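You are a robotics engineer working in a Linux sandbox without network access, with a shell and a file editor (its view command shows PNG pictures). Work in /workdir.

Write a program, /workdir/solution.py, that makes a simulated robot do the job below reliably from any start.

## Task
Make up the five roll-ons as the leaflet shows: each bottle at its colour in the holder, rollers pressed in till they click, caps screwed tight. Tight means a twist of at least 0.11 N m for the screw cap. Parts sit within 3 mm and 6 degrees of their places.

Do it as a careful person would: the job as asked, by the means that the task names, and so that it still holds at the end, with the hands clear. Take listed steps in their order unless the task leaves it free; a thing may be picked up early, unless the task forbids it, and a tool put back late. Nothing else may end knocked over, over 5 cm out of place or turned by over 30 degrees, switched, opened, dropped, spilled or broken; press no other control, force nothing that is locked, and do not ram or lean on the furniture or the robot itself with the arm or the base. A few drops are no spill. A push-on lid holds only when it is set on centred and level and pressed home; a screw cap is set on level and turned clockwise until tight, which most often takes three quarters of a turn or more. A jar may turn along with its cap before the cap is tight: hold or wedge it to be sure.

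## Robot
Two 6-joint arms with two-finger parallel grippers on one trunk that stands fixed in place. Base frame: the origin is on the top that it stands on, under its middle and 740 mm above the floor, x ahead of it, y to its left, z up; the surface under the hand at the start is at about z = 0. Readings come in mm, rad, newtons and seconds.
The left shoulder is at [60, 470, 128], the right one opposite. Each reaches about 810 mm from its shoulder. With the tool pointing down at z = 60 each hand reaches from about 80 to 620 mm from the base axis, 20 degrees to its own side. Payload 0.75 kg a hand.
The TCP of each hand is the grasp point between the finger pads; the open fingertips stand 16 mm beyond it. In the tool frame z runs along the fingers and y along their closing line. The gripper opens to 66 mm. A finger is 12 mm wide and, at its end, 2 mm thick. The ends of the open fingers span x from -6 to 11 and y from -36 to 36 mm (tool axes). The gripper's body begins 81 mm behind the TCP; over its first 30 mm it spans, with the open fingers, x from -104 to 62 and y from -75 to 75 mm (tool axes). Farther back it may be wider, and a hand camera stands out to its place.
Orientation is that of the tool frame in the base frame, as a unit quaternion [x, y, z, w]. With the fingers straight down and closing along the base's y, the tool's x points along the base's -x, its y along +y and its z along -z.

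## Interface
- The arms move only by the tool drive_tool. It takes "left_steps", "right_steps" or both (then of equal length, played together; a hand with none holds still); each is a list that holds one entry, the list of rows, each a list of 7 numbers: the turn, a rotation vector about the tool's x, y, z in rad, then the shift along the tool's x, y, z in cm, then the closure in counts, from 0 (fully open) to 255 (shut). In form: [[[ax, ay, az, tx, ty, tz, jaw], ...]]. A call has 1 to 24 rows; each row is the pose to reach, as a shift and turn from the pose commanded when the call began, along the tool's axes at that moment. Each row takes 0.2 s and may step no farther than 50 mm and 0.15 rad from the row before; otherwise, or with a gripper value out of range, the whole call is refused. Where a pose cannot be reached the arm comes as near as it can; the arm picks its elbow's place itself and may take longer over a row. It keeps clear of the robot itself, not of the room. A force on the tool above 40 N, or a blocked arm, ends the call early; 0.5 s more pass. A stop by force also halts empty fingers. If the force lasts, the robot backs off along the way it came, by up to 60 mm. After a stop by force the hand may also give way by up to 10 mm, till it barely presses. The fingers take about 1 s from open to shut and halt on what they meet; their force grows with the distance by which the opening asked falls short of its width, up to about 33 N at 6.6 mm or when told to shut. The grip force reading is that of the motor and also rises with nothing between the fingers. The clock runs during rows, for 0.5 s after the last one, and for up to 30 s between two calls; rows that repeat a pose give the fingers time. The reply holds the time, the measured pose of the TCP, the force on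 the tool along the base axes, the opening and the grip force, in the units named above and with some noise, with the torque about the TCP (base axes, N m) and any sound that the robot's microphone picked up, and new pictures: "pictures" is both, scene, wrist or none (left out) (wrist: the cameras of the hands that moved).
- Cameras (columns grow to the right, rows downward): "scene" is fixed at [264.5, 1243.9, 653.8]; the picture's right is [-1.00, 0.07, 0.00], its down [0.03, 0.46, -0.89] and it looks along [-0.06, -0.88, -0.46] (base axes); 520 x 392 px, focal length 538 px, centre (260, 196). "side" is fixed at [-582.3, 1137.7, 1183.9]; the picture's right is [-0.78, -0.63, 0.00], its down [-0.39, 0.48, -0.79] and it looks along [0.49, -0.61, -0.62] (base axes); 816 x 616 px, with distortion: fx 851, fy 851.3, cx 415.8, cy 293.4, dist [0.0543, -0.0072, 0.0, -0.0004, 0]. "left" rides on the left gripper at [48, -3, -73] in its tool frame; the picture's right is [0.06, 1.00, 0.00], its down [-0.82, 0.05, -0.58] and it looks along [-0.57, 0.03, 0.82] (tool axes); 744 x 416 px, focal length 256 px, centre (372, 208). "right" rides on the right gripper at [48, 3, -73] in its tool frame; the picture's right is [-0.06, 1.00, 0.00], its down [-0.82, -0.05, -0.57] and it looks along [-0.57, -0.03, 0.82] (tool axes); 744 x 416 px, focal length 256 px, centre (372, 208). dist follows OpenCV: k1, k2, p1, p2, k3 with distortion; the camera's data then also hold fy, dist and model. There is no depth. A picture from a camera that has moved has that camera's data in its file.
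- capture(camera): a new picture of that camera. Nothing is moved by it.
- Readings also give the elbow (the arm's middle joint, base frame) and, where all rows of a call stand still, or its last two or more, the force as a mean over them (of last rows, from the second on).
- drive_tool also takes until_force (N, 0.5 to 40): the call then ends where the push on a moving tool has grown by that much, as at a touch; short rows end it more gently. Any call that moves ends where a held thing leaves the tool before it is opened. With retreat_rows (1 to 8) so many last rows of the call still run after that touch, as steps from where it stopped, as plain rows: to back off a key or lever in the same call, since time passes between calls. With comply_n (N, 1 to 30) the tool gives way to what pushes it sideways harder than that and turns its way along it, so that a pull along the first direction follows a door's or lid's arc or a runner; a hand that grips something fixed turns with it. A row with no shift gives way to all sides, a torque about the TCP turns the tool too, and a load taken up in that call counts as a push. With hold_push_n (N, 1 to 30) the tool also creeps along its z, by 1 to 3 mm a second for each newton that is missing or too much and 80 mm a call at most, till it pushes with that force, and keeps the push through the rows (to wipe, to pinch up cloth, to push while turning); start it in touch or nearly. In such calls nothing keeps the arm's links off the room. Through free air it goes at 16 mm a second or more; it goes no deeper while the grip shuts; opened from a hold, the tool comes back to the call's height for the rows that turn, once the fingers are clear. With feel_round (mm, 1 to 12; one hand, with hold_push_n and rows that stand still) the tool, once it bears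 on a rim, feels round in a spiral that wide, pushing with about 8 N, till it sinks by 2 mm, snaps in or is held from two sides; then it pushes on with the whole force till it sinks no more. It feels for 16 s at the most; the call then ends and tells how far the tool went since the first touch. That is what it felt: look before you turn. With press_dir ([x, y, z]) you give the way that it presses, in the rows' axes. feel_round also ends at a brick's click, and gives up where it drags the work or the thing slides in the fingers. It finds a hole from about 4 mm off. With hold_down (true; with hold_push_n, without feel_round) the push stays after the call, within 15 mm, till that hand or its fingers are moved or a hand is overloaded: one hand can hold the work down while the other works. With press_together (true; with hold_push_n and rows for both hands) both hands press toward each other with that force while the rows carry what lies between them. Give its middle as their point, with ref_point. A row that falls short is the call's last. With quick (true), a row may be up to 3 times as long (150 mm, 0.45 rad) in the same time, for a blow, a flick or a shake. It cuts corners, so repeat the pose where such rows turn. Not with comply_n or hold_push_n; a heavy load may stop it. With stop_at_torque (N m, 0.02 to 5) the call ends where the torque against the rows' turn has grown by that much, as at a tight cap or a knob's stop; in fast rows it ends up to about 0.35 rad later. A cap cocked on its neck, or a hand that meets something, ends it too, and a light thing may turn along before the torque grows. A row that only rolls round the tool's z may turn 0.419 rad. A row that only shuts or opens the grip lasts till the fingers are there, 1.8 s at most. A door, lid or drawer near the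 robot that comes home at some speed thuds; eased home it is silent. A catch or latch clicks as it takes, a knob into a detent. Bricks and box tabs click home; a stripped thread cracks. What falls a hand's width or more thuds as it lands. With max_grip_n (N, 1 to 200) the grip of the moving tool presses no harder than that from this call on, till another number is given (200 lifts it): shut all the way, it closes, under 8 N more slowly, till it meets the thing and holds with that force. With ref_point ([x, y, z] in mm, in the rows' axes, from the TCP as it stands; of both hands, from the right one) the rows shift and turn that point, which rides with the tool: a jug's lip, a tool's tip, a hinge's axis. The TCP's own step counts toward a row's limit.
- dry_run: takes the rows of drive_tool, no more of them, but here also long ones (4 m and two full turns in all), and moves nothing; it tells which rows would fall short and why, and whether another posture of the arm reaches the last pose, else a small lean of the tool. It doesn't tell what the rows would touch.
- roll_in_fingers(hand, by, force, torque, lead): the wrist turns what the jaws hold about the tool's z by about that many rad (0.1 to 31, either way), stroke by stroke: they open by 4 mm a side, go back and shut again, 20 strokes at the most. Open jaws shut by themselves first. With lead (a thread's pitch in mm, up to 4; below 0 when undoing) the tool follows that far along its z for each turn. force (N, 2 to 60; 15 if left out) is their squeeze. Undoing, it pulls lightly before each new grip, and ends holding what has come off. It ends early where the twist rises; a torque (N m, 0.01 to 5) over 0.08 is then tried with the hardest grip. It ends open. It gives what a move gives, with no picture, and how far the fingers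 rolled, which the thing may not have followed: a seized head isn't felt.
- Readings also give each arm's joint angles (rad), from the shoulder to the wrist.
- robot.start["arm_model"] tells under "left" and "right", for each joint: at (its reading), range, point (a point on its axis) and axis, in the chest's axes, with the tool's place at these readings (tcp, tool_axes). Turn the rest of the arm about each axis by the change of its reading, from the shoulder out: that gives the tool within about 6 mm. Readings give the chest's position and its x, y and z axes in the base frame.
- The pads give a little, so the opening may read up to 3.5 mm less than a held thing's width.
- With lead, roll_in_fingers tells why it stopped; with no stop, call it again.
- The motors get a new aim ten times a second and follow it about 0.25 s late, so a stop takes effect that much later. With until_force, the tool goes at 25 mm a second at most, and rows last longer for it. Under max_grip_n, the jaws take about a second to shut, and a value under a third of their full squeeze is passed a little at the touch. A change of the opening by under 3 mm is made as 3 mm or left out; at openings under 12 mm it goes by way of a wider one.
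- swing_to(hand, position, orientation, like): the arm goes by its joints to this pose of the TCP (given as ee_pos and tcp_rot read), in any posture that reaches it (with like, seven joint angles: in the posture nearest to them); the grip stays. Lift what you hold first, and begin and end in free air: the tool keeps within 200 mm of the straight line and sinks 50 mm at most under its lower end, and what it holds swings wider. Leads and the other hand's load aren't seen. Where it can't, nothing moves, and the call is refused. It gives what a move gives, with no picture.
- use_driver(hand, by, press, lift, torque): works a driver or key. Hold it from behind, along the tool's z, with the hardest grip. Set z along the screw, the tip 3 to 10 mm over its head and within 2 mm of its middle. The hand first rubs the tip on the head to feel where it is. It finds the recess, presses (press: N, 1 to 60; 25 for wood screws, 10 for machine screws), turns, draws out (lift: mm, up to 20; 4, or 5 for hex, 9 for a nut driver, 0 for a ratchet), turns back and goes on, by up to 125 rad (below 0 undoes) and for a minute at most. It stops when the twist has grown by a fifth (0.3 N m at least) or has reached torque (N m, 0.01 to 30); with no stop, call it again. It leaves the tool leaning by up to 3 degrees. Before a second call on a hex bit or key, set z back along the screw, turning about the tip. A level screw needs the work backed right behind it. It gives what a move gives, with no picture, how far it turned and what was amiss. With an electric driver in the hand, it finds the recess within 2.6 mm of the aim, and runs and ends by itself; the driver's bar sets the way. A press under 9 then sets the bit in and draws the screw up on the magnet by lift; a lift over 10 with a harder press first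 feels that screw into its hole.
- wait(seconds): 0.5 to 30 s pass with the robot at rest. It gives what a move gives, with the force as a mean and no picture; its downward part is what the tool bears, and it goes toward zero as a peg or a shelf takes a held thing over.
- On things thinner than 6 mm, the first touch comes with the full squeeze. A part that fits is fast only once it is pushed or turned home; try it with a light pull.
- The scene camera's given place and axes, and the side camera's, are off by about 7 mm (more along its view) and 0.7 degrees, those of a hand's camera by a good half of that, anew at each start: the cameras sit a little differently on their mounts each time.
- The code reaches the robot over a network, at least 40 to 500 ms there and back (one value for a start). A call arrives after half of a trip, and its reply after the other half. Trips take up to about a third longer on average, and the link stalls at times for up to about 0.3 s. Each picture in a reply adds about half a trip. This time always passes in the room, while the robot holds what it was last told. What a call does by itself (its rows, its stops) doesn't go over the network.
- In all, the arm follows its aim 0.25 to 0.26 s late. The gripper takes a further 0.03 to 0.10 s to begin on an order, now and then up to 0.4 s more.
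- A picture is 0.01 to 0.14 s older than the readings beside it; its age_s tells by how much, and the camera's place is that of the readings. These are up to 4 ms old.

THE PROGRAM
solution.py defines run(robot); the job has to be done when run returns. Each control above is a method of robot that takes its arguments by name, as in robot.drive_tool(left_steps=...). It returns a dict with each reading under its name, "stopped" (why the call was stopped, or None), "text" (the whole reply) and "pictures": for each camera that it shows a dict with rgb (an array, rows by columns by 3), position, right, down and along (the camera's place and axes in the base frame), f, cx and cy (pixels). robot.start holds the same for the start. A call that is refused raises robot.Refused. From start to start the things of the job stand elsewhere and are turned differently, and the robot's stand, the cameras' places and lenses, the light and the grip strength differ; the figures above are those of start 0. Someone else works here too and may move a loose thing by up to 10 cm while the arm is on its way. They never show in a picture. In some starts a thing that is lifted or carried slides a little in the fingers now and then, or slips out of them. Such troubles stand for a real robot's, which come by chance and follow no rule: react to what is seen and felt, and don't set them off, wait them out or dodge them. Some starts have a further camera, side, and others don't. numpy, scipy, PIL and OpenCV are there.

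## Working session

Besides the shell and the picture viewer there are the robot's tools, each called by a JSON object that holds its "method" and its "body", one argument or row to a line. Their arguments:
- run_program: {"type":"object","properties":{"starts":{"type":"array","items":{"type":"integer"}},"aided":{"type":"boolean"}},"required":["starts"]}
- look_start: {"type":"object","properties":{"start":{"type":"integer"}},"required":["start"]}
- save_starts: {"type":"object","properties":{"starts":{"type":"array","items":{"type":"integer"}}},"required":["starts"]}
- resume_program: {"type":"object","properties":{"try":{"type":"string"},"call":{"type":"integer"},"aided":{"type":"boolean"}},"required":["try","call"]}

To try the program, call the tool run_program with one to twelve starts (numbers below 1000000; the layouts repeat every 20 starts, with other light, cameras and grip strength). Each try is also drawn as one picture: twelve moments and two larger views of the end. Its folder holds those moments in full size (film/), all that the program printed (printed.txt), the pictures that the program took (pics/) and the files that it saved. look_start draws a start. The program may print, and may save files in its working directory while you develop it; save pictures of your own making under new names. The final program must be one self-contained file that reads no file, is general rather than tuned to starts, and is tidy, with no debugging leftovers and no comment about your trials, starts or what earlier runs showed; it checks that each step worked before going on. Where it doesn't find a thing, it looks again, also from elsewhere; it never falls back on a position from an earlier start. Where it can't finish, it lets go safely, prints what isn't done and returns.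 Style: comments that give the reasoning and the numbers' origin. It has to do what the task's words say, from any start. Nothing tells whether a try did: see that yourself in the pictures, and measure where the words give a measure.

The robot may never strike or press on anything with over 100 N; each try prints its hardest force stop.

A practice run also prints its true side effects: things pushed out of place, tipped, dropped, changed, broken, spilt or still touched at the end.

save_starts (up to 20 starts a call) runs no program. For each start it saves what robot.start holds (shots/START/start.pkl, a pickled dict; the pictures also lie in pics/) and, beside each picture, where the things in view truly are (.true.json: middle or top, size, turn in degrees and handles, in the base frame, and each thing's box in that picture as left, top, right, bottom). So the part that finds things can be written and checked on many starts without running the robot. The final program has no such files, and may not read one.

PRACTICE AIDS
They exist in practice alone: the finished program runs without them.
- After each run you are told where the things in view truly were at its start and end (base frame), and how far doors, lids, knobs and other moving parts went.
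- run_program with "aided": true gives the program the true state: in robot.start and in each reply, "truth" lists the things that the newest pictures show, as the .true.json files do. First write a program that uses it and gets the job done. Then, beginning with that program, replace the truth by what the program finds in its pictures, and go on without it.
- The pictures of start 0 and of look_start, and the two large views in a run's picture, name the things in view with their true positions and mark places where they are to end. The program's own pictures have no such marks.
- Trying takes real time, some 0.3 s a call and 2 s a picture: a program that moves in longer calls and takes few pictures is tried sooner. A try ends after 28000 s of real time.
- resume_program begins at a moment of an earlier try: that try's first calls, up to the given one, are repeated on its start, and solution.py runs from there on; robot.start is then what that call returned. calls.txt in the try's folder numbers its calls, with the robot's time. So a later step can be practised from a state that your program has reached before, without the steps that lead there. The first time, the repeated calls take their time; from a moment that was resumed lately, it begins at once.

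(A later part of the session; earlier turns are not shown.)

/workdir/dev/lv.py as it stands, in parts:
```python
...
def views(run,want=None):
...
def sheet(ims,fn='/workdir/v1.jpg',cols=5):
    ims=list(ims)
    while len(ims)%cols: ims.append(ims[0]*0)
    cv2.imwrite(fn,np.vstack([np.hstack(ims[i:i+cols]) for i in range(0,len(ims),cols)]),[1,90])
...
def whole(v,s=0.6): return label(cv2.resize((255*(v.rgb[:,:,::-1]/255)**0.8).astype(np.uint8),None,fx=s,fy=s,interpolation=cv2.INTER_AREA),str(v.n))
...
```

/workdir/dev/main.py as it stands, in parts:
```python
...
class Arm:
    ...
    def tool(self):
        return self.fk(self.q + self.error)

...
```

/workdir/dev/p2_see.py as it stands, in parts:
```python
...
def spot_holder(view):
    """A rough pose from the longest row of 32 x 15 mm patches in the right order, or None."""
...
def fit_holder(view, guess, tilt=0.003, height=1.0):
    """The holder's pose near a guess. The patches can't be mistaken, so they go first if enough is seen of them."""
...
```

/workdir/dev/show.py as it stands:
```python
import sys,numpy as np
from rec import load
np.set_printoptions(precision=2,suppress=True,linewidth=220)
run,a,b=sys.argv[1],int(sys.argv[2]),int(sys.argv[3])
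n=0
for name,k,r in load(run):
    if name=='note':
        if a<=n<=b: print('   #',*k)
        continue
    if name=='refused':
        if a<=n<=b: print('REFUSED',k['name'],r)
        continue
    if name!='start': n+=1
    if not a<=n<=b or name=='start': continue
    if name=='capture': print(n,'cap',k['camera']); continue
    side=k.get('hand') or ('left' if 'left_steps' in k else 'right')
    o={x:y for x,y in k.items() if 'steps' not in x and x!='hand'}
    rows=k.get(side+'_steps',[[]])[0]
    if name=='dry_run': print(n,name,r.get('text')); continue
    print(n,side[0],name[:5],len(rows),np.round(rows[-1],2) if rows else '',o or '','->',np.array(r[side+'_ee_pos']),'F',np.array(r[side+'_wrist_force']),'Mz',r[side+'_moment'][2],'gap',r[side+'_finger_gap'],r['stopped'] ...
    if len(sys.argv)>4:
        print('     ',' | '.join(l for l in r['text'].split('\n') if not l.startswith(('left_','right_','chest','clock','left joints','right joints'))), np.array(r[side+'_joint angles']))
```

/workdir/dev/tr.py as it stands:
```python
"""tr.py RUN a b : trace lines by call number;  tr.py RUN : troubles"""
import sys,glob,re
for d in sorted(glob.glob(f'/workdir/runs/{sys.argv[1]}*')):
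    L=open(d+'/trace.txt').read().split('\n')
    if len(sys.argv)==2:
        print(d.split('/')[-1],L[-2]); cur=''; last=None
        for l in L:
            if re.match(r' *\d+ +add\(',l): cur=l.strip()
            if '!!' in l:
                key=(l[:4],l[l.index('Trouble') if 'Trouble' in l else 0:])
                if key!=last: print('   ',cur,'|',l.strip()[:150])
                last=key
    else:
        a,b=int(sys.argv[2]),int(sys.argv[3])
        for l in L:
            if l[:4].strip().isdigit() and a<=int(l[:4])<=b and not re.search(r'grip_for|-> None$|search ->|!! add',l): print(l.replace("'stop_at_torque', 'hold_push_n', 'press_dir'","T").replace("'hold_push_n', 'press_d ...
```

{"method": "run_program", "body": {
  "starts": [102,115,121,123,124,125,128,129,132,133,135,122]
}}

```text
start 102: the program ran to its end; ended at 1759 s after 1019 calls; force stops 0; side effects: none; picture: runs/033_start102/film.png
truly, at the start (base frame, mm): capping holder middle [286.0, 110.0, 16.0], turned 94.0 degrees; red scent bottle middle [402.0, 409.0, 40.0], turned -102.0 degrees; yellow scent bottle middle [415.0, 471.0, 40.0], turned -102.0 degrees; green scent bottle middle [332.0, 391.0, 40.0], turned -102.0 degrees; blue scent bottle middle [388.0, 346.0, 40.0], turned -102.0 degrees; purple scent bottle middle [346.0, 454.0, 40.0], turned -102.0 degrees; ball roller middle [293.0, -112.0, 24.0], turned -97.0 degrees; screw cap middle [354.0, -119.0, 21.0], turned -97.0 degrees; ball roller middle [287.0, -160.0, 24.0], turned -97.0 degrees; screw cap middle [349.0, -167.0, 21.0], turned -97.0 degrees; ball roller middle [282.0, -207.0, 24.0], turned -97.0 degrees; screw cap middle [343.0, -214.0, 21.0], turned -97.0 degrees; ball roller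 middle [276.0, -255.0, 24.0], turned -97.0 degrees; screw cap middle [338.0, -262.0, 21.0], turned -97.0 degrees; ball roller middle [271.0, -303.0, 24.0], turned -97.0 degrees; screw cap middle [332.0, -310.0, 21.0], turned -97.0 degrees
truly, at the end (base frame, mm): capping holder middle [286.0, 109.0, 16.0], turned 94.0 degrees; red scent bottle middle [289.0, -7.0, 44.0], turned 3.0 degrees; yellow scent bottle middle [284.0, 52.0, 44.0], turned 3.0 degrees; green scent bottle middle [280.0, 109.0, 44.0], turned 7.0 degrees; blue scent bottle middle [276.0, 167.0, 44.0], turned 4.0 degrees; purple scent bottle middle [271.0, 225.0, 44.0], turned 3.0 degrees; ball roller middle [271.0, 225.0, 84.0], turned -4.0 degrees; screw cap middle [276.0, 167.0, 85.0], turned 119.0 degrees; ball roller middle [276.0, 167.0, 84.0], turned -2.0 degrees; screw cap middle [289.0, -7.0, 85.0], turned -13.0 degrees; ball roller middle [284.0, 52.0, 84.0], turned -6.0 degrees; screw cap middle [271.0, 225.0, 85.0], turned 114.0 degrees; ball roller middle [280.0, 109.0, 84.0], turned 2.0 degrees; screw cap middle [284.0, 52.0, 85.0], turned -47.0 degrees; ball roller middle [289.0, -7.0, 84.0], turned -5.0 degrees; screw cap middle [280.0, 109.0, 85.0], turned 122.0 degrees
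green roller: the roller is no longer there
green roller: the roller is no longer there
blue roller: the roller is no longer there
All five roll-ons are made up.

start 115: the program ran to its end; ended at 2202 s after 1190 calls; force stops 0; side effects: none; picture: runs/033_start115/film.png
truly, at the start (base frame, mm): capping holder middle [206.0, 90.0, 16.0], turned 140.0 degrees; red scent bottle middle [314.0, 402.0, 40.0], turned -91.0 degrees; yellow scent bottle middle [315.0, 466.0, 40.0], turned -91.0 degrees; green scent bottle middle [250.0, 371.0, 40.0], turned -91.0 degrees; blue scent bottle middle [313.0, 338.0, 40.0], turned -91.0 degrees; purple scent bottle middle [251.0, 435.0, 40.0], turned -91.0 degrees; ball roller middle [236.0, -107.0, 24.0], turned -90.0 degrees; screw cap middle [298.0, -107.0, 21.0], turned -90.0 degrees; ball roller middle [236.0, -155.0, 24.0], turned -90.0 degrees; screw cap middle [298.0, -155.0, 21.0], turned -90.0 degrees; ball roller middle [236.0, -203.0, 24.0], turned -90.0 degrees; screw cap middle [298.0, -203.0, 21.0], turned -90.0 degrees; ball roller middle [235.0, -251.0, 24.0], turned -90.0 degrees; screw cap middle [297.0, -251.0, 21.0], turned -90.0 degrees; ball roller middle [235.0, -299.0, 24.0], turned -90.0 degrees; screw cap middle [297.0, -299.0, 21.0], turned -90.0 degrees
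truly, at the end (base frame, mm): capping holder middle [187.0, 121.0, 16.0], turned 145.0 degrees; red scent bottle middle [278.0, 49.0, 44.0], turned 56.0 degrees; yellow scent bottle middle [230.0, 82.0, 44.0], turned 56.0 degrees; green scent bottle middle [183.0, 116.0, 44.0], turned 53.0 degrees; blue scent bottle middle [136.0, 150.0, 44.0], turned 52.0 degrees; purple scent bottle middle [90.0, 183.0, 44.0], turned 53.0 degrees; ball roller middle [90.0, 183.0, 84.0], turned -151.0 degrees; screw cap middle [230.0, 82.0, 85.0], turned 57.0 degrees; ball roller middle [183.0, 116.0, 84.0], turned 52.0 degrees; screw cap middle [183.0, 116.0, 85.0], turned -143.0 degrees; ball roller middle [136.0, 150.0, 84.0], turned -128.0 degrees; screw cap middle [278.0, 49.0, 85.0], turned -124.0 degrees; ball roller middle [230.0, 82.0, 84.0], turned 57.0 degrees; screw cap middle [90.0, 183.0, 85.0], turned -80.0 degrees; ball roller middle [278.0, 49.0, 84.0], turned -123.0 degrees; screw cap middle [136.0, 150.0, 85.0], turned 7.0 degrees
blue cap: the blue place is not where it was
blue cap: the blue place is not where it was
blue cap: the blue place is not where it was
blue cap: the cap is no longer there
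All five roll-ons are made up.

start 121: the program ran to its end; ended at 1901 s after 1098 calls; force stops 0; side effects: none; picture: runs/033_start121/film.png
truly, at the start (base frame, mm): capping holder middle [246.0, 142.0, 16.0], turned -166.0 degrees; red scent bottle middle [333.0, 411.0, 40.0], turned -76.0 degrees; yellow scent bottle middle [317.0, 473.0, 40.0], turned -76.0 degrees; green scent bottle middle [278.0, 365.0, 40.0], turned -76.0 degrees; blue scent bottle middle [348.0, 349.0, 40.0], turned -76.0 degrees; purple scent bottle middle [263.0, 427.0, 40.0], turned -76.0 degrees; ball roller middle [250.0, -119.0, 24.0], turned -79.0 degrees; screw cap middle [311.0, -107.0, 21.0], turned -79.0 degrees; ball roller middle [259.0, -166.0, 24.0], turned -79.0 degrees; screw cap middle [320.0, -154.0, 21.0], turned -79.0 degrees; ball roller middle [268.0, -213.0, 24.0], turned -79.0 degrees; screw cap middle [329.0, -201.0, 21.0], turned -79.0 degrees; ball roller middle [277.0, -260.0, 24.0], turned -79.0 degrees; screw cap middle [338.0, -248.0, 21.0], turned -79.0 degrees; ball roller middle [286.0, -307.0, 24.0], turned -79.0 degrees; screw cap middle [347.0, -295.0, 21.0], turned -79.0 degrees
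truly, at the end (base frame, mm): capping holder middle [246.0, 142.0, 16.0], turned -166.0 degrees; red scent bottle middle [360.0, 165.0, 44.0], turned 103.0 degrees; yellow scent bottle middle [303.0, 151.0, 44.0], turned 105.0 degrees; green scent bottle middle [247.0, 137.0, 44.0], turned 105.0 degrees; blue scent bottle middle [191.0, 123.0, 44.0], turned 105.0 degrees; purple scent bottle middle [135.0, 109.0, 44.0], turned 18.0 degrees; ball roller middle [135.0, 109.0, 84.0], turned 59.0 degrees; screw cap middle [191.0, 123.0, 85.0], turned 115.0 degrees; ball roller middle [191.0, 123.0, 84.0], turned 116.0 degrees; screw cap middle [303.0, 151.0, 85.0], turned 118.0 degrees; ball roller middle [303.0, 151.0, 84.0], turned 117.0 degrees; screw cap middle [135.0, 109.0, 85.0], turned 73.0 degrees; ball roller middle [247.0, 137.0, 84.0], turned 116.0 degrees; screw cap middle [360.0, 165.0, 85.0], turned 114.0 degrees; ball roller middle [360.0, 165.0, 84.0], turned 112.0 degrees; screw cap middle [247.0, 137.0, 85.0], turned 117.0 degrees
All five roll-ons are made up.

start 123: the program ran to its end; ended at 1511 s after 926 calls; force stops 0; side effects: none; picture: runs/033_start123/film.png
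truly, at the start (base frame, mm): capping holder middle [319.0, -4.0, 16.0], turned -74.0 degrees; red scent bottle middle [356.0, 313.0, 40.0], turned -84.0 degrees; yellow scent bottle middle [349.0, 377.0, 40.0], turned -84.0 degrees; green scent bottle middle [295.0, 275.0, 40.0], turned -84.0 degrees; blue scent bottle middle [362.0, 250.0, 40.0], turned -84.0 degrees; purple scent bottle middle [289.0, 338.0, 40.0], turned -84.0 degrees; ball roller middle [337.0, -216.0, 24.0], turned -93.0 degrees; screw cap middle [399.0, -220.0, 21.0], turned -93.0 degrees; ball roller middle [335.0, -264.0, 24.0], turned -93.0 degrees; screw cap middle [397.0, -268.0, 21.0], turned -93.0 degrees; ball roller middle [332.0, -312.0, 24.0], turned -93.0 degrees; screw cap middle [394.0, -316.0, 21.0], turned -93.0 degrees; ball roller middle [330.0, -360.0, 24.0], turned -93.0 degrees; screw cap middle [392.0, -364.0, 21.0], turned -93.0 degrees; ball roller middle [327.0, -408.0, 24.0], turned -93.0 degrees; screw cap middle [389.0, -412.0, 21.0], turned -93.0 degrees
truly, at the end (base frame, mm): capping holder middle [319.0, -4.0, 16.0], turned -74.0 degrees; red scent bottle middle [293.0, 110.0, 44.0], turned -161.0 degrees; yellow scent bottle middle [309.0, 54.0, 44.0], turned -162.0 degrees; green scent bottle middle [325.0, -1.0, 44.0], turned -165.0 degrees; blue scent bottle middle [341.0, -57.0, 44.0], turned -166.0 degrees; purple scent bottle middle [356.0, -113.0, 44.0], turned -166.0 degrees; ball roller middle [356.0, -113.0, 84.0], turned -169.0 degrees; screw cap middle [325.0, -1.0, 85.0], turned -169.0 degrees; ball roller middle [341.0, -57.0, 84.0], turned -168.0 degrees; screw cap middle [356.0, -113.0, 85.0], turned -169.0 degrees; ball roller middle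 [325.0, -1.0, 84.0], turned -168.0 degrees; screw cap middle [341.0, -57.0, 85.0], turned -169.0 degrees; ball roller middle [309.0, 54.0, 84.0], turned -164.0 degrees; screw cap middle [293.0, 110.0, 85.0], turned -171.0 degrees; ball roller middle [293.0, 110.0, 84.0], turned -165.0 degrees; screw cap middle [309.0, 54.0, 85.0], turned -163.0 degrees
All five roll-ons are made up.

start 124: the program ran to its end; ended at 1851 s after 939 calls; force stops 0; side effects: none; picture: runs/033_start124/film.png
truly, at the start (base frame, mm): capping holder middle [296.0, 77.0, 16.0], turned -165.0 degrees; red scent bottle middle [342.0, 328.0, 40.0], turned -124.0 degrees; yellow scent bottle middle [378.0, 381.0, 40.0], turned -124.0 degrees; green scent bottle middle [271.0, 337.0, 40.0], turned -124.0 degrees; blue scent bottle middle [307.0, 274.0, 40.0], turned -124.0 degrees; purple scent bottle middle [307.0, 390.0, 40.0], turned -124.0 degrees; ball roller middle [328.0, -210.0, 24.0], turned -102.0 degrees; screw cap middle [389.0, -223.0, 21.0], turned -102.0 degrees; ball roller middle [318.0, -257.0, 24.0], turned -102.0 degrees; screw cap middle [379.0, -270.0, 21.0], turned -102.0 degrees; ball roller middle [308.0, -304.0, 24.0], turned -102.0 degrees; screw cap middle [369.0, -317.0, 21.0], turned -102.0 degrees; ball roller middle [298.0, -351.0, 24.0], turned -102.0 degrees; screw cap middle [359.0, -364.0, 21.0], turned -102.0 degrees; ball roller middle [288.0, -398.0, 24.0], turned -102.0 degrees; screw cap middle [349.0, -411.0, 21.0], turned -102.0 degrees
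truly, at the end (base frame, mm): capping holder middle [296.0, 77.0, 16.0], turned -165.0 degrees; red scent bottle middle [410.0, 101.0, 44.0], turned 107.0 degrees; yellow scent bottle middle [353.0, 86.0, 44.0], turned 104.0 degrees; green scent bottle middle [297.0, 72.0, 44.0], turned 106.0 degrees; blue scent bottle middle [241.0, 56.0, 44.0], turned 103.0 degrees; purple scent bottle middle [185.0, 42.0, 44.0], turned 103.0 degrees; ball roller middle [185.0, 42.0, 84.0], turned 92.0 degrees; screw cap middle [241.0, 56.0, 85.0], turned -95.0 degrees; ball roller middle [353.0, 86.0, 84.0], turned 92.0 degrees; screw cap middle [185.0, 42.0, 85.0], turned -90.0 degrees; ball roller middle [241.0, 56.0, 84.0], turned 92.0 degrees; screw cap middle [410.0, 101.0, 85.0], turned 96.0 degrees; ball roller middle [297.0, 72.0, 84.0], turned 96.0 degrees; screw cap middle [353.0, 86.0, 85.0], turned 45.0 degrees; ball roller middle [410.0, 101.0, 84.0], turned 96.0 degrees; screw cap middle [297.0, 72.0, 85.0], turned 95.0 degrees
yellow cap: the cap can not be gripped where it stands
All five roll-ons are made up.

start 125: the program ran to its end; ended at 1725 s after 1135 calls; force stops 0; side effects: none; picture: runs/033_start125/film.png
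truly, at the start (base frame, mm): capping holder middle [230.0, 105.0, 16.0], turned -130.0 degrees; red scent bottle middle [302.0, 392.0, 40.0], turned -99.0 degrees; yellow scent bottle middle [313.0, 455.0, 40.0], turned -99.0 degrees; green scent bottle middle [234.0, 371.0, 40.0], turned -99.0 degrees; blue scent bottle middle [292.0, 329.0, 40.0], turned -99.0 degrees; purple scent bottle middle [244.0, 434.0, 40.0], turned -99.0 degrees; ball roller middle [234.0, -96.0, 24.0], turned -88.0 degrees; screw cap middle [296.0, -94.0, 21.0], turned -88.0 degrees; ball roller middle [236.0, -144.0, 24.0], turned -88.0 degrees; screw cap middle [298.0, -142.0, 21.0], turned -88.0 degrees; ball roller middle [237.0, -192.0, 24.0], turned -88.0 degrees; screw cap middle [299.0, -190.0, 21.0], turned -88.0 degrees; ball roller middle [239.0, -240.0, 24.0], turned -88.0 degrees; screw cap middle [301.0, -238.0, 21.0], turned -88.0 degrees; ball roller middle [240.0, -288.0, 24.0], turned -88.0 degrees; screw cap middle [302.0, -286.0, 21.0], turned -88.0 degrees
truly, at the end (base frame, mm): capping holder middle [230.0, 105.0, 16.0], turned -130.0 degrees; red scent bottle middle [309.0, 190.0, 44.0], turned 143.0 degrees; yellow scent bottle middle [272.0, 146.0, 44.0], turned 138.0 degrees; green scent bottle middle [234.0, 102.0, 44.0], turned 141.0 degrees; blue scent bottle middle [197.0, 57.0, 44.0], turned 143.0 degrees; purple scent bottle middle [160.0, 12.0, 44.0], turned -41.0 degrees; ball roller middle [160.0, 12.0, 84.0], turned -23.0 degrees; screw cap middle [309.0, 190.0, 85.0], turned 144.0 degrees; ball roller middle [197.0, 57.0, 84.0], turned 153.0 degrees; screw cap middle [234.0, 102.0, 85.0], turned 146.0 degrees; ball roller middle [234.0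, 102.0, 84.0], turned 154.0 degrees; screw cap middle [160.0, 12.0, 85.0], turned 42.0 degrees; ball roller middle [272.0, 146.0, 84.0], turned 145.0 degrees; screw cap middle [197.0, 57.0, 85.0], turned 145.0 degrees; ball roller middle [309.0, 190.0, 84.0], turned 151.0 degrees; screw cap middle [272.0, 146.0, 85.0], turned 139.0 degrees
yellow bottle: the bottle has tipped in the fingers
All five roll-ons are made up.

start 128: the program ran to its end; ended at 1672 s after 1089 calls; force stops 0; side effects: none; picture: runs/033_start128/film.png
truly, at the start (base frame, mm): capping holder middle [202.0, 67.0, 16.0], turned 48.0 degrees; red scent bottle middle [305.0, 347.0, 40.0], turned -96.0 degrees; yellow scent bottle middle [311.0, 410.0, 40.0], turned -96.0 degrees; green scent bottle middle [238.0, 321.0, 40.0], turned -96.0 degrees; blue scent bottle middle [299.0, 283.0, 40.0], turned -96.0 degrees; purple scent bottle middle [244.0, 385.0, 40.0], turned -96.0 degrees; ball roller middle [219.0, -137.0, 24.0], turned -93.0 degrees; screw cap middle [281.0, -140.0, 21.0], turned -93.0 degrees; ball roller middle [217.0, -185.0, 24.0], turned -93.0 degrees; screw cap middle [279.0, -188.0, 21.0], turned -93.0 degrees; ball roller middle [214.0, -233.0, 24.0], turned -93.0 degrees; screw cap middle [276.0, -236.0, 21.0], turned -93.0 degrees; ball roller middle [212.0, -280.0, 24.0], turned -93.0 degrees; screw cap middle [274.0, -284.0, 21.0], turned -93.0 degrees; ball roller middle [209.0, -328.0, 24.0], turned -93.0 degrees; screw cap middle [271.0, -332.0, 21.0], turned -93.0 degrees
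truly, at the end (base frame, mm): capping holder middle [202.0, 66.0, 16.0], turned 48.0 degrees; red scent bottle middle [120.0, -17.0, 44.0], turned -39.0 degrees; yellow scent bottle middle [159.0, 28.0, 44.0], turned 49.0 degrees; green scent bottle middle [197.0, 71.0, 44.0], turned -41.0 degrees; blue scent bottle middle [236.0, 115.0, 44.0], turned -41.0 degrees; purple scent bottle middle [274.0, 158.0, 44.0], turned 141.0 degrees; ball roller middle [274.0, 158.0, 84.0], turned 138.0 degrees; screw cap middle [120.0, -17.0, 85.0], turned 20.0 degrees; ball roller middle [120.0, -17.0, 84.0], turned -26.0 degrees; screw cap middle [274.0, 158.0, 85.0], turned 138.0 degrees; ball roller middle [197.0, 71.0, 84.0], turned -46.0 degrees; screw cap middle [197.0, 71.0, 85.0], turned 134.0 degrees; ball roller middle [159.0, 28.0, 84.0], turned 17.0 degrees; screw cap middle [159.0, 28.0, 85.0], turned 45.0 degrees; ball roller middle [236.0, 115.0, 84.0], turned -43.0 degrees; screw cap middle [236.0, 115.0, 85.0], turned 137.0 degrees
All five roll-ons are made up.

start 129: the program ran to its end; ended at 1778 s after 1066 calls; force stops 0; side effects: none; picture: runs/033_start129/film.png
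truly, at the start (base frame, mm): capping holder middle [296.0, 54.0, 16.0], turned -5.0 degrees; red scent bottle middle [344.0, 275.0, 40.0], turned -80.0 degrees; yellow scent bottle middle [333.0, 338.0, 40.0], turned -80.0 degrees; green scent bottle middle [286.0, 233.0, 40.0], turned -80.0 degrees; blue scent bottle middle [355.0, 212.0, 40.0], turned -80.0 degrees; purple scent bottle middle [276.0, 296.0, 40.0], turned -80.0 degrees; ball roller middle [335.0, -206.0, 24.0], turned -104.0 degrees; screw cap middle [395.0, -221.0, 21.0], turned -104.0 degrees; ball roller middle [323.0, -252.0, 24.0], turned -104.0 degrees; screw cap middle [383.0, -268.0, 21.0], turned -104.0 degrees; ball roller middle [311.0, -299.0, 24.0], turned -104.0 degrees; screw cap middle [372.0, -314.0, 21.0], turned -104.0 degrees; ball roller middle [300.0, -346.0, 24.0], turned -104.0 degrees; screw cap middle [360.0, -361.0, 21.0], turned -104.0 degrees; ball roller middle [288.0, -392.0, 24.0], turned -104.0 degrees; screw cap middle [348.0, -407.0, 21.0], turned -104.0 degrees
truly, at the end (base frame, mm): capping holder middle [296.0, 54.0, 16.0], turned -5.0 degrees; red scent bottle middle [181.0, 71.0, 44.0], turned -94.0 degrees; yellow scent bottle middle [239.0, 66.0, 44.0], turned -93.0 degrees; green scent bottle middle [297.0, 60.0, 44.0], turned -91.0 degrees; blue scent bottle middle [355.0, 56.0, 44.0], turned -94.0 degrees; purple scent bottle middle [412.0, 51.0, 44.0], turned -92.0 degrees; ball roller middle [355.0, 56.0, 84.0], turned -109.0 degrees; screw cap middle [239.0, 66.0, 85.0], turned -107.0 degrees; ball roller middle [412.0, 51.0, 84.0], turned -107.0 degrees; screw cap middle [412.0, 51.0, 85.0], turned -109.0 degrees; ball roller middle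 [181.0, 71.0, 84.0], turned -106.0 degrees; screw cap middle [355.0, 56.0, 85.0], turned -108.0 degrees; ball roller middle [297.0, 60.0, 84.0], turned -105.0 degrees; screw cap middle [297.0, 60.0, 85.0], turned -105.0 degrees; ball roller middle [239.0, 66.0, 84.0], turned -106.0 degrees; screw cap middle [181.0, 71.0, 85.0], turned -107.0 degrees
All five roll-ons are made up.

start 132: the program ran to its end; ended at 1574 s after 1006 calls; force stops 0; side effects: none; picture: runs/033_start132/film.png
truly, at the start (base frame, mm): capping holder middle [304.0, 41.0, 16.0], turned 18.0 degrees; red scent bottle middle [347.0, 378.0, 40.0], turned -57.0 degrees; yellow scent bottle middle [312.0, 432.0, 40.0], turned -57.0 degrees; green scent bottle middle [311.0, 316.0, 40.0], turned -57.0 degrees; blue scent bottle middle [383.0, 325.0, 40.0], turned -57.0 degrees; purple scent bottle middle [276.0, 370.0, 40.0], turned -57.0 degrees; ball roller middle [346.0, -154.0, 24.0], turned -100.0 degrees; screw cap middle [407.0, -164.0, 21.0], turned -100.0 degrees; ball roller middle [338.0, -201.0, 24.0], turned -100.0 degrees; screw cap middle [399.0, -211.0, 21.0], turned -100.0 degrees; ball roller middle [330.0, -248.0, 24.0], turned -100.0 degrees; screw cap middle [391.0, -259.0, 21.0], turned -100.0 degrees; ball roller middle [322.0, -296.0, 24.0], turned -100.0 degrees; screw cap middle [383.0, -306.0, 21.0], turned -100.0 degrees; ball roller middle [314.0, -343.0, 24.0], turned -100.0 degrees; screw cap middle [375.0, -353.0, 21.0], turned -100.0 degrees
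truly, at the end (base frame, mm): capping holder middle [304.0, 41.0, 16.0], turned 18.0 degrees; red scent bottle middle [192.0, 12.0, 44.0], turned 110.0 degrees; yellow scent bottle middle [247.0, 28.0, 44.0], turned 109.0 degrees; green scent bottle middle [302.0, 46.0, 44.0], turned 110.0 degrees; blue scent bottle middle [358.0, 66.0, 44.0], turned -71.0 degrees; purple scent bottle middle [413.0, 83.0, 44.0], turned -69.0 degrees; ball roller middle [413.0, 83.0, 84.0], turned -81.0 degrees; screw cap middle [413.0, 83.0, 85.0], turned -82.0 degrees; ball roller middle [358.0, 66.0, 84.0], turned -80.0 degrees; screw cap middle [302.0, 46.0, 85.0], turned 99.0 degrees; ball roller middle [302.0, 46.0, 84.0], turned 100.0 degrees; screw cap middle [247.0, 28.0, 85.0], turned -82.0 degrees; ball roller middle [192.0, 12.0, 84.0], turned 99.0 degrees; screw cap middle [192.0, 12.0, 85.0], turned 100.0 degrees; ball roller middle [247.0, 28.0, 84.0], turned -81.0 degrees; screw cap middle [358.0, 66.0, 85.0], turned -82.0 degrees
All five roll-ons are made up.

start 133: the program ran to its end; ended at 1712 s after 960 calls; force stops 0; side effects: none; picture: runs/033_start133/film.png
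truly, at the start (base frame, mm): capping holder middle [272.0, 44.0, 16.0], turned 36.0 degrees; red scent bottle middle [349.0, 376.0, 40.0], turned -116.0 degrees; yellow scent bottle middle [377.0, 434.0, 40.0], turned -116.0 degrees; green scent bottle middle [277.0, 375.0, 40.0], turned -116.0 degrees; blue scent bottle middle [321.0, 319.0, 40.0], turned -116.0 degrees; purple scent bottle middle [305.0, 433.0, 40.0], turned -116.0 degrees; ball roller middle [284.0, -141.0, 24.0], turned -89.0 degrees; screw cap middle [346.0, -141.0, 21.0], turned -89.0 degrees; ball roller middle [285.0, -189.0, 24.0], turned -89.0 degrees; screw cap middle [347.0, -189.0, 21.0], turned -89.0 degrees; ball roller middle [285.0, -237.0, 24.0], turned -89.0 degrees; screw cap middle [347.0, -237.0, 21.0], turned -89.0 degrees; ball roller middle [286.0, -285.0, 24.0], turned -89.0 degrees; screw cap middle [348.0, -285.0, 21.0], turned -89.0 degrees; ball roller middle [287.0, -333.0, 24.0], turned -89.0 degrees; screw cap middle [349.0, -333.0, 21.0], turned -89.0 degrees
truly, at the end (base frame, mm): capping holder middle [272.0, 44.0, 16.0], turned 36.0 degrees; red scent bottle middle [175.0, -20.0, 44.0], turned -52.0 degrees; yellow scent bottle middle [221.0, 14.0, 44.0], turned -52.0 degrees; green scent bottle middle [269.0, 48.0, 44.0], turned 129.0 degrees; blue scent bottle middle [315.0, 83.0, 44.0], turned 126.0 degrees; purple scent bottle middle [362.0, 118.0, 44.0], turned 129.0 degrees; ball roller middle [362.0, 118.0, 84.0], turned -32.0 degrees; screw cap middle [269.0, 48.0, 85.0], turned -50.0 degrees; ball roller middle [315.0, 83.0, 84.0], turned 126.0 degrees; screw cap middle [221.0, 14.0, 85.0], turned -52.0 degrees; ball roller middle [269.0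, 48.0, 84.0], turned -51.0 degrees; screw cap middle [315.0, 83.0, 85.0], turned 127.0 degrees; ball roller middle [221.0, 14.0, 84.0], turned -52.0 degrees; screw cap middle [175.0, -20.0, 85.0], turned 10.0 degrees; ball roller middle [175.0, -20.0, 84.0], turned -35.0 degrees; screw cap middle [362.0, 118.0, 85.0], turned 130.0 degrees
purple roller: the roller is no longer there
All five roll-ons are made up.

start 135: the program ran to its end; ended at 1438 s after 975 calls; force stops 0; side effects: none; picture: runs/033_start135/film.png
truly, at the start (base frame, mm): capping holder middle [206.0, 90.0, 16.0], turned 140.0 degrees; red scent bottle middle [314.0, 402.0, 40.0], turned -91.0 degrees; yellow scent bottle middle [315.0, 466.0, 40.0], turned -91.0 degrees; green scent bottle middle [250.0, 371.0, 40.0], turned -91.0 degrees; blue scent bottle middle [313.0, 338.0, 40.0], turned -91.0 degrees; purple scent bottle middle [251.0, 435.0, 40.0], turned -91.0 degrees; ball roller middle [236.0, -107.0, 24.0], turned -90.0 degrees; screw cap middle [298.0, -107.0, 21.0], turned -90.0 degrees; ball roller middle [236.0, -155.0, 24.0], turned -90.0 degrees; screw cap middle [298.0, -155.0, 21.0], turned -90.0 degrees; ball roller middle [236.0, -203.0, 24.0], turned -90.0 degrees; screw cap middle [298.0, -203.0, 21.0], turned -90.0 degrees; ball roller middle [235.0, -251.0, 24.0], turned -90.0 degrees; screw cap middle [297.0, -251.0, 21.0], turned -90.0 degrees; ball roller middle [235.0, -299.0, 24.0], turned -90.0 degrees; screw cap middle [297.0, -299.0, 21.0], turned -90.0 degrees
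truly, at the end (base frame, mm): capping holder middle [186.0, 109.0, 16.0], turned 141.0 degrees; red scent bottle middle [271.0, 31.0, 44.0], turned 51.0 degrees; yellow scent bottle middle [227.0, 68.0, 44.0], turned 51.0 degrees; green scent bottle middle [182.0, 105.0, 44.0], turned 52.0 degrees; blue scent bottle middle [137.0, 142.0, 44.0], turned 52.0 degrees; purple scent bottle middle [92.0, 179.0, 44.0], turned 50.0 degrees; ball roller middle [92.0, 179.0, 84.0], turned -144.0 degrees; screw cap middle [227.0, 68.0, 85.0], turned 50.0 degrees; ball roller middle [182.0, 105.0, 84.0], turned 67.0 degrees; screw cap middle [363.0, -28.0, 17.0], turned -150.0 degrees; ball roller middle [137.0, 142.0, 84.0], turned -146.0 degrees; screw cap middle [182.0, 105.0, 85.0], turned 53.0 degrees; ball roller middle [227.0, 68.0, 84.0], turned 50.0 degrees; screw cap middle [295.0, -253.0, 21.0], turned -91.0 degrees; ball roller middle [271.0, 31.0, 84.0], turned -128.0 degrees; screw cap middle [271.0, 31.0, 85.0], turned -129.0 degrees
blue cap: the cap is no longer there
blue cap: the fingers met something
blue cap: the blue place is not where it was
blue cap: the blue place is not where it was
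blue cap: the blue place is not where it was
blue cap: the blue place is not where it was
Not done: blue cap, purple cap.

start 122: the program ran to its end; ended at 925 s after 555 calls; force stops 0; side effects: none; picture: runs/033_start122/film.png
truly, at the start (base frame, mm): capping holder middle [286.0, 110.0, 16.0], turned 94.0 degrees; red scent bottle middle [402.0, 409.0, 40.0], turned -102.0 degrees; yellow scent bottle middle [415.0, 471.0, 40.0], turned -102.0 degrees; green scent bottle middle [332.0, 391.0, 40.0], turned -102.0 degrees; blue scent bottle middle [388.0, 346.0, 40.0], turned -102.0 degrees; purple scent bottle middle [346.0, 454.0, 40.0], turned -102.0 degrees; ball roller middle [293.0, -112.0, 24.0], turned -97.0 degrees; screw cap middle [354.0, -119.0, 21.0], turned -97.0 degrees; ball roller middle [287.0, -160.0, 24.0], turned -97.0 degrees; screw cap middle [349.0, -167.0, 21.0], turned -97.0 degrees; ball roller middle [282.0, -207.0, 24.0], turned -97.0 degrees; screw cap middle [343.0, -214.0, 21.0], turned -97.0 degrees; ball roller middle [276.0, -255.0, 24.0], turned -97.0 degrees; screw cap middle [338.0, -262.0, 21.0], turned -97.0 degrees; ball roller middle [271.0, -303.0, 24.0], turned -97.0 degrees; screw cap middle [332.0, -310.0, 21.0], turned -97.0 degrees
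truly, at the end (base frame, mm): capping holder middle [286.0, 110.0, 16.0], turned 94.0 degrees; red scent bottle middle [289.0, -7.0, 44.0], turned 6.0 degrees; yellow scent bottle middle [284.0, 52.0, 44.0], turned 5.0 degrees; green scent bottle middle [280.0, 110.0, 44.0], turned 4.0 degrees; blue scent bottle middle [276.0, 168.0, 44.0], turned 3.0 degrees; purple scent bottle middle [272.0, 225.0, 44.0], turned 5.0 degrees; ball roller middle [291.0, -114.0, 24.0], turned -97.0 degrees; screw cap middle [352.0, -121.0, 21.0], turned -96.0 degrees; ball roller middle [213.0, -7.0, 13.0], turned -101.0 degrees; screw cap middle [347.0, -168.0, 21.0], turned -97.0 degrees; ball roller middle [454.0, 98.0, 11.0], turned -172.0 degrees; screw cap middle [341.0, -216.0, 21.0], turned -97.0 degrees; ball roller middle [284.0, 52.0, 84.0], turned -3.0 degrees; screw cap middle [336.0, -264.0, 21.0], turned -96.0 degrees; ball roller middle [289.0, -7.0, 84.0], turned -3.0 degrees; screw cap middle [330.0, -312.0, 21.0], turned -97.0 degrees
green roller: the roller did not click
green roller: the roller did not click
green roller: the roller is not between the fingers
green roller: the roller is no longer there
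green roller: the roller is no longer there
green roller: the roller does not go in
Not done: green roller, blue roller, purple roller, red cap, yellow cap, green cap, blue cap, purple cap.
```

```bash
cd /workdir/dev; python tr.py 033; python tr.py 033_start135 790 900 175 | grep -v "see_held\|let_go"
```

```text
033_start102 real 3130 cpu 23
    298 add(roller,2) | 334   !! take Trouble('the roller is no longer there')
    338 add(roller,2) | 343   !! take Trouble('the roller is no longer there')
    381 add(roller,3) | 419   !! take Trouble('the roller is no longer there')
033_start115 real 3948 cpu 31
    715 add(cap,3) | 768   !! offer Trouble('the blue place is not where it was')
    789 add(cap,3) | 811   !! offer Trouble('the blue place is not where it was')
    833 add(cap,3) | 862   !! offer Trouble('the blue place is not where it was')
    884 add(cap,3) | 892   !! take Trouble('the cap is no longer there')
033_start121 real 3531 cpu 25
033_start122 real 1582 cpu 13
    306 add(roller,2) | 374  !! add Trouble('the roller did not click')
    383 add(roller,2) | 395  !! add Trouble('the roller did not click')
    404 add(roller,2) | 413   !! grab Trouble('the roller is not between the fingers')
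    417 add(roller,2) | 449   !! take Trouble('the roller is no longer there')
    453 add(roller,2) | 458   !! take Trouble('the roller is no longer there')
    461 add(roller,2) | 536  !! add Trouble('the roller does not go in')
033_start123 real 2683 cpu 20
033_start124 real 3360 cpu 21
    556 add(cap,1) | 585   !! take Trouble('the cap can not be gripped where it stands')
033_start125 real 3139 cpu 26
    67 add(bottle,1) | 120  !! add Trouble('the bottle has tipped in the fingers')
033_start128 real 3224 cpu 24
033_start129 real 3078 cpu 22
033_start132 real 2792 cpu 22
033_start133 real 2970 cpu 21
    389 add(roller,4) | 428   !! take Trouble('the roller is no longer there')
033_start135 real 2649 cpu 27
    713 add(cap,3) | 745   !! take Trouble('the cap is no longer there')
    750 add(cap,3) | 783    !! grab Trouble('the fingers met something')
    787 add(cap,3) | 814   !! offer Trouble('the blue place is not where it was')
    835 add(cap,3) | 860   !! offer Trouble('the blue place is not where it was')
    881 add(cap,3) | 907   !! offer Trouble('the blue place is not where it was')
    928 add(cap,3) | 948   !! offer Trouble('the blue place is not where it was')
 793   spot(cap) -> [<363.7 -30.4 0.4 y-0 s0.91 n118>]
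 793   grab(L,cap,<363.7 -30.4 0.4 y-0 s0.91 n118>,-0.12,-1.83)
 809    close_on(L,cap,<364.0 -30.4 0.6 y-0 s0.91 n157>) -> gap 27.2 held <3.4 0.0 31.5 y-180>
 809  offer(L,3,4.02)
 814   !! offer Trouble('the blue place is not where it was')
 814 clear_hands()
 823  find_holder_again(R) -> <201.6 86.5 0.0 y140>
 827  bare_place(R,cap) -> <360.0 -30.0 0.0 y-120>
 827  set_down(L,<360.0 -30.0 0.0 y-120>)
 833      ~ ['until_force'] <359.0 -29.5 33.1 y60> F[-5.6  8.5 -0.4] gap27.0 stopped in row 9 (left hand): the force on the tool changed by as much as was asked; the comman  q
 835  set_down -> <358.3 -30.4 0.0 y-120>
 835 add(cap,3)
 835  search(cap,3)
 839   spot(cap) -> [<358.0 -29.8 0.4 y0 s0.89 n67>]
 839  take(L,cap,3,<358.0 -29.8 0.4 y0 s0.89 n67>,-0.18)
 843   spot(cap) -> [<358.5 -30.0 0.4 y-0 s0.90 n119>]
 843   grab(L,cap,<358.5 -30.0 0.4 y-0 s0.90 n119>,-0.18,-1.83)
 855    close_on(L,cap,<358.8 -29.8 0.7 y-0 s0.90 n154>) -> gap 27.8 held <3.1 0.0 25.2 y180>
 855  offer(L,3,4.02)
 860   !! offer Trouble('the blue place is not where it was')
 860 clear_hands()
 869  find_holder_again(R) -> <201.6 86.5 0.0 y140>
 873  bare_place(R,cap) -> <360.0 -30.0 0.0 y-120>
 873  set_down(L,<360.0 -30.0 0.0 y-120>)
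 879      ~ ['until_force'] <360.1 -33.2 26.2 y60> F[-2.5  3.5  0.4] gap27.8 stopped in row 10 (left hand): the force on the tool changed by as much as was asked; the comma  q
 881  set_down -> <358.6 -35.6 0.0 y-120>
 881 add(cap,3)
 881  search(cap,3)
 885   spot(cap) -> [<358.2 -35.3 0.5 y-0 s0.90 n69>]
 885  take(L,cap,3,<358.2 -35.3 0.5 y-0 s0.90 n69>,-0.24)
 889   spot(cap) -> [<358.9 -35.8 0.4 y-0 s0.89 n117>]
 889   grab(L,cap,<358.9 -35.8 0.4 y-0 s0.89 n117>,-0.24,-1.83)
```

```bash
cd /workdir/dev && python tr.py 033_start135 713 790 165 | grep -v "see_held\|let_go"; python show.py 033_start135 738 745 | cut -c1-200;  python show.py 033_start135 780 783 | cut -c1-260; echo; python tr.py 033_start115 735 790 150 | grep -v "see_held\|let_go"; grep find_holder_again ../runs/033_start115/trace.txt
```

```text
 713  inspect(L,cap,2,-0.00,4.02) -> <197.4 82.0 6.5 y142 s0.90 n165> yaw 1.1 
 713 add(cap,3)
 713  search(cap,3)
 717   spot(cap) -> [<291.0 -258.2 2.9 y-0 s0.61 n40> <291.4 -162.3 3.0 y0 s0.83 n50>]
 720  bare_place(R,cap) -> <360.0 -30.0 0.0 y90>
 720  take(R,cap,3,<291.4 -162.3 3.0 y0 s0.83 n50>,-0.00)
 724   spot(cap) -> [<291.0 -161.0 1.9 y-0 s0.94 n114>]
 724   grab(R,cap,<291.0 -161.0 1.9 y-0 s0.94 n114>,-0.00,1.57)
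 732    close_on(R,cap,<290.4 -160.3 2.3 y-0 s0.95 n166>) -> gap 27.8 held <0.1 0.0 29.1 y180>
 732  set_down(R,<360.0 -30.0 0.0 y90>)
 740  set_down -> <358.8 -26.6 -0.0 y90>
 740  take(L,cap,3,<358.8 -26.6 -0.0 y90>,-0.12)
 745   spot(cap) -> []
 745   !! take Trouble('the cap is no longer there')
 745 clear_hands()
 750  find_holder_again(L) -> <201.6 86.5 0.0 y140>
 750 add(cap,3)
 750  search(cap,3)
 752   spot(cap) -> []
 757   spot(cap) -> [<290.1 -257.2 3.6 y-0 s0.97 n59> <392.7 -109.5 -0.4 y0 s0.85 n55>]
 759  bare_place(R,cap) -> <360.0 -30.0 0.0 y90>
 759  take(R,cap,3,<392.7 -109.5 -0.4 y0 s0.85 n55>,-0.06)
 763   spot(cap) -> [<393.1 -109.3 -1.1 y-0 s0.94 n122>]
 763   grab(R,cap,<393.1 -109.3 -1.1 y-0 s0.94 n122>,-0.06,1.57)
 768    close_on(R,cap,<393.1 -108.2 -1.8 y-0 s0.95 n168>) -> gap 27.8 held <0.4 0.0 27.2 y-180>
 768  set_down(R,<360.0 -30.0 0.0 y90>)
 776  set_down -> <361.6 -27.9 -0.0 y90>
 776  take(L,cap,3,<361.6 -27.9 -0.0 y90>,-0.12)
 781   spot(cap) -> [<363.8 -30.5 0.3 y-0 s0.92 n121>]
 781   grab(L,cap,<363.8 -30.5 0.3 y-0 s0.92 n121>,-0.12,-1.83)
 783      ~ ['until_force'] <364.9 -30.0 32.8 y75> F[-5.3  7.1 -0.9] gap42.7 stopped in row 4 (left hand): the force on the tool changed by as much as was asked; the
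 783    !! grab Trouble('the fingers met something')
 783   !! take Trouble('the fingers met something')
 783 clear_hands()
 787  find_holder_again(L) -> <201.6 86.5 0.0 y140>
 787 add(cap,3)
 787  search(cap,3)
 789   spot(cap) -> [<363.1 -29.7 0.4 y-0 s0.91 n71>]
 789  take(L,cap,3,<363.1 -29.7 0.4 y-0 s0.91 n71>,-0.12)
738 r drive 1 [ -0.     0.     0.    -0.04   0.02  -1.   255.  ]  -> [361.4 -23.   30.9] F [-2.5 -5.1  2. ] Mz 0.07 gap 27.8  
739 r drive 2 [ 0.  0.  0.  0.  0.  0. 90.]  -> [360.8 -22.9  29.8] F [-0.1 -0.8  1.5] Mz 0.07 gap 42.9  
740 r drive 3 [-0.   -0.   -0.   -0.1   0.11 -3.69 90.  ]  -> [357.4 -26.6  50.4] F [ 1.2 -0.6 -1.9] Mz 0.0 gap 42.9  
741 r drive 5 [ -0.01   0.01  -0.02   0.05   0.55 -11.92  90.  ]  -> [355.9 -31.1 182.3] F [-5.9 -7.3 -3. ] Mz -0.07 gap 42.9  
742 r drive 11 [ 0.03 -0.04  0.   29.33 10.97 -2.24 90.  ]  -> [ 249.5 -321.3  204.9] F [1.5 2.  1.5] Mz -0.07 gap 42.9  
743 l drive 13 [ -0.06  -0.2    0.23 -37.16   9.5    2.13  90.  ]  -> [360.8 -33.8 168.8] F [-4.3  8.4 -2. ] Mz -0.04 gap 42.7  
744 l drive 4 [ 0.07  0.07  0.02  1.93 -1.44 10.64 90.  ]  -> [359.5 -32.8  68.5] F [ 1.5 -1.6  2.2] Mz 0.05 gap 42.7  
745 cap left
   # view 745 left 42.7 (array([359.09, -27.23,  73.89]), array([[ 0.25,  0.97, -0.03],
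       [ 0.96, -0.26, -0.12],
       [-0.12, -0.  , -0.99]])) (array([ 55.15,   0.58, -72.4 ]), array([[ 0.06, -0.82, -0.57],
       [ 1.  ,  0.05,  0.04],
       [-0.  , -0.57,  0.82]])) None (array([ 0.25,  0.  , 27.93]), array([[-1.,  0.,  0.],
       [-0.,  1., -0.],
       [-0., -0., -1.]]))
780 l drive 4 [ 0.07  0.06  0.01  1.72 -1.19 10.72 90.  ]  -> [361.7 -34.8  68.3] F [ 1.2 -2.6  2.2] Mz 0.04 gap 42.7  
781 cap left
   # view 781 left 42.7 (array([361.36, -29.18,  73.7 ]), array([[ 0.25,  0.97, -0.03],
       [ 0.96, -0.26, -0.12],
       [-0.12,  0.  , -0.99]])) (array([ 55.15,   0.58, -72.4 ]), array([[ 0.06, -0.82, -0.57],
       [ 1.  ,  0.05,  0.04],
       [-0.  , -0.57,  0.82]])) None (array([ 0.25,  0.  , 27.93]), array([[-1.,  0.,  0.],
       [-0.,  1., -0.],
       [-0., -0., -1.]]))
782 l drive 1 [-0.    0.    0.   -0.01  0.4  -0.05 90.  ]  -> [361.8 -34.3  62.2] F [-5.2  9.6 -1.6] Mz 0.05 gap 42.7  
783 l drive 4 [ 0.    0.    0.01  0.55 -0.37  4.88 90.  ] {'until_force': 15} -> [364.7 -35.5  27.3] F [-5.3  7.1 -0.9] Mz 0.0 gap 42.7 stopped in row 4 (left hand): the force on the tool changed by as much as was asked; the commanded pose now lies on the row'

 735    close_on(R,cap,<290.8 -305.7 2.2 y0 s0.81 n146>) -> gap 28.1 held <-0.1 0.0 29.3 y-180>
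 735  set_down(R,<360.0 -30.0 0.0 y90>)
 740      ~ ['until_force'] <355.9 -33.0 28.2 y-90> F[-2.8 -4.2  0.3] gap28.1 stopped in row 8 (right hand): the force on the tool changed by as much 
 742  set_down -> <355.6 -32.3 -0.0 y90>
 742  take(L,cap,3,<355.6 -32.3 -0.0 y90>,-0.12)
 747   spot(cap) -> [<359.4 -32.3 0.9 y0 s0.84 n115>]
 747   grab(L,cap,<359.4 -32.3 0.9 y0 s0.84 n115>,-0.12,-1.83)
 763    close_on(L,cap,<359.2 -33.0 0.4 y-0 s0.87 n147>) -> gap 26.9 held <1.7 0.0 31.2 y-180>
 763  offer(L,3,4.03)
 768   !! offer Trouble('the blue place is not where it was')
 768 clear_hands()
 777  find_holder_again(R) -> <203.4 87.3 0.0 y141>
 781  bare_place(R,cap) -> <360.0 -30.0 0.0 y-105>
 781  set_down(L,<360.0 -30.0 0.0 y-105>)
 787      ~ ['until_force'] <360.1 -31.7 34.7 y75> F[-4.3  7.2  0. ] gap26.9 stopped in row 10 (left hand): the force on the tool changed by as much a
 789  set_down -> <358.9 -34.4 0.0 y-105>
 789 add(cap,3)
 789  search(cap,3)
 777  find_holder_again(R) -> <203.4 87.3 0.0 y141>
 820  find_holder_again(R) -> <203.4 87.3 0.0 y141>
 871  find_holder_again(R) -> <203.4 87.3 0.0 y141>
 897  find_holder_again(L) -> <184.2 118.0 0.0 y145>
```

```bash
cd /workdir/dev && cat > z5.py <<'EOF'
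from w1 import *
import sys
run,a,b=sys.argv[1],int(sys.argv[2]),int(sys.argv[3])
V=views(run,set(range(a,b+1))); ims=[]
for n,v in V.items():
    g=spot_holder(v); p=g and fit_holder(v,g)
    print(n,v.side[0],v.tool.p, p and (p.p[:2],round(np.degrees(p.yaw),1),p.count))
    if str(n) in sys.argv[4:]: ims.append(whole(v,0.65))
if ims: sheet(ims,cols=3)
EOF
python z5.py 033_start135 713 825 787 793 813 814 819 821 823; python show.py 033_start135 794 812 | grep -v "^ \|^$" | cut -c1-170
```

```text
713 l [198.   81.9 144.9] (array([201.7,  86.2]), np.float64(140.4), 320)
717 r [ 298.6 -207.3  191.6] None
720 r [ 224.1 -111.6  190.9] None
724 r [ 290.9 -161.2   81.9] None
731 r [ 291.5 -160.8   30.6] None
736 r [362.7 -27.8  73.8] None
745 l [359.1 -27.2  73.9] None
750 l [199.4 153.2 196.1] (array([201.2,  87. ]), np.float64(140.4), 318)
752 l [359.2  93.2 192.8] None
757 r [ 360.7 -142.5  189.7] None
759 r [ 224.2 -111.3  189.3] None
763 r [ 393.2 -107.5   72.5] None
767 r [ 393.4 -109.3   26. ] None
772 r [359.9 -29.9  69.6] None
781 l [361.4 -29.2  73.7] None
787 l [199.8 151.6 193. ] (array([201.5,  86.9]), np.float64(140.4), 316)
789 l [360.5  88.7 189.7] None
793 l [363.4 -30.5  76.4] None
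802 l [364.7 -30.4  32.4] None
812 l [153.2 114.2 172.3] (array([181.4, 104.8]), np.float64(141.0), 330)
814 l [150.1 118.5 159.6] (array([181.5, 105.3]), np.float64(141.2), 324)
819 r [201.8  -3.6 189. ] None
821 r [201.7  -0.6 189.1] None
823 r [200.5 -77.3 191.3] None
825 r [ 223.8 -111.4  189.7] None
794 l drive 1 [-0.01 -0.   -0.01  0.11  0.1  -0.28 90.  ]  -> [363.8 -35.3  64.5] F [ 3.  -6.4  2. ] Mz 0.0 gap 42.7  
795 l drive 5 [ 0.02  0.01  0.01  0.54 -0.66  5.28 90.  ] {'until_force': 15} -> [365.  -34.3  26.7] F [ 2.3 -3.8 10.3] Mz 0.04 gap 42.7  
796 l drive 1 [-0.    0.    0.01 -0.3  -0.39  0.37 90.  ]  -> [365.1 -34.5  26.9] F [ 4.6 -5.2 13.6] Mz 0.02 gap 42.7  
797 l drive 1 [-0.    0.    0.01 -0.14 -0.03  0.21 90.  ]  -> [365.4 -34.2  27.1] F [-3.4  6.4 12.9] Mz 0.09 gap 42.7  
798 l drive 1 [ 0.   -0.    0.   -0.14 -0.16  0.41 90.  ]  -> [364.9 -34.8  27.1] F [-2.   5.3 15.4] Mz 0.01 gap 42.7  
799 l drive 1 [ 0.01  0.    0.    0.05 -0.18  0.41 90.  ]  -> [364.7 -35.6  27. ] F [-0.9  5.  17.7] Mz -0.14 gap 42.7  
800 l drive 1 [ 0.01  0.01 -0.01  0.17 -0.22  0.5  90.  ]  -> [364.4 -36.   26.8] F [ 4.2 -1.1 22.3] Mz -0.18 gap 42.7  
801 l drive 1 [ 0.    0.01 -0.    0.14 -0.12  0.37 90.  ]  -> [364.4 -35.9  26.9] F [ 4.3 -1.9 24.1] Mz -0.27 gap 42.7  
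802 cap left
803 l drive 1 [ 0.01  0.01 -0.    0.19 -0.15  0.37 90.  ]  -> [365.  -35.4  26.7] F [ 5.  -4.9 27.2] Mz -0.22 gap 42.7  
804 l drive 1 [ 0.    0.01  0.    0.07 -0.14  0.35 90.  ]  -> [365.  -34.4  26.4] F [ 2.9 -0.2 27.6] Mz -0.16 gap 42.7  
805 l drive 1 [-0.    0.    0.01 -0.07 -0.06  0.33 90.  ]  -> [365.2 -34.   26.3] F [-0.4  5.9 30.2] Mz -0.07 gap 42.7  
806 l drive 1 [-0.   -0.01  0.   -0.28  0.03  0.05 90.  ]  -> [365.3 -35.   26.3] F [-2.9  9.8 29.2] Mz -0.22 gap 42.7  
807 l drive 1 [ 0.01  0.    0.01  0.11 -0.24  0.44 90.  ]  -> [365.4 -35.7  26.5] F [ 7.  -4.1 36.8] Mz -0.2 gap 42.7  
808 l drive 1 [ 0.    0.01 -0.    0.11 -0.17  0.32 90.  ]  -> [365.4 -35.4  26.8] F [ 5.3 -4.  38.9] Mz -0.2 gap 42.7  
809 l drive 2 [  0.   0.   0.   0.   0.   0. 255.]  -> [365.1 -35.4  26.8] F [ 3.9 -0.7 35.9] Mz -0.18 gap 27.2  
810 l drive 5 [ -0.08  -0.07  -0.23  -1.19   1.28 -14.32 255.  ]  -> [350.5 -35.8 108.8] F [-1.7  4.5 -1.8] Mz -0.04 gap 27.2  
811 l drive 9 [  0.07  -0.04   0.64  13.3  -19.91  -8.71 255.  ]  -> [159.3 109.8 169. ] F [ 1.2 -4.1  0.9] Mz 0.07 gap 27.2  
812 cap left
```

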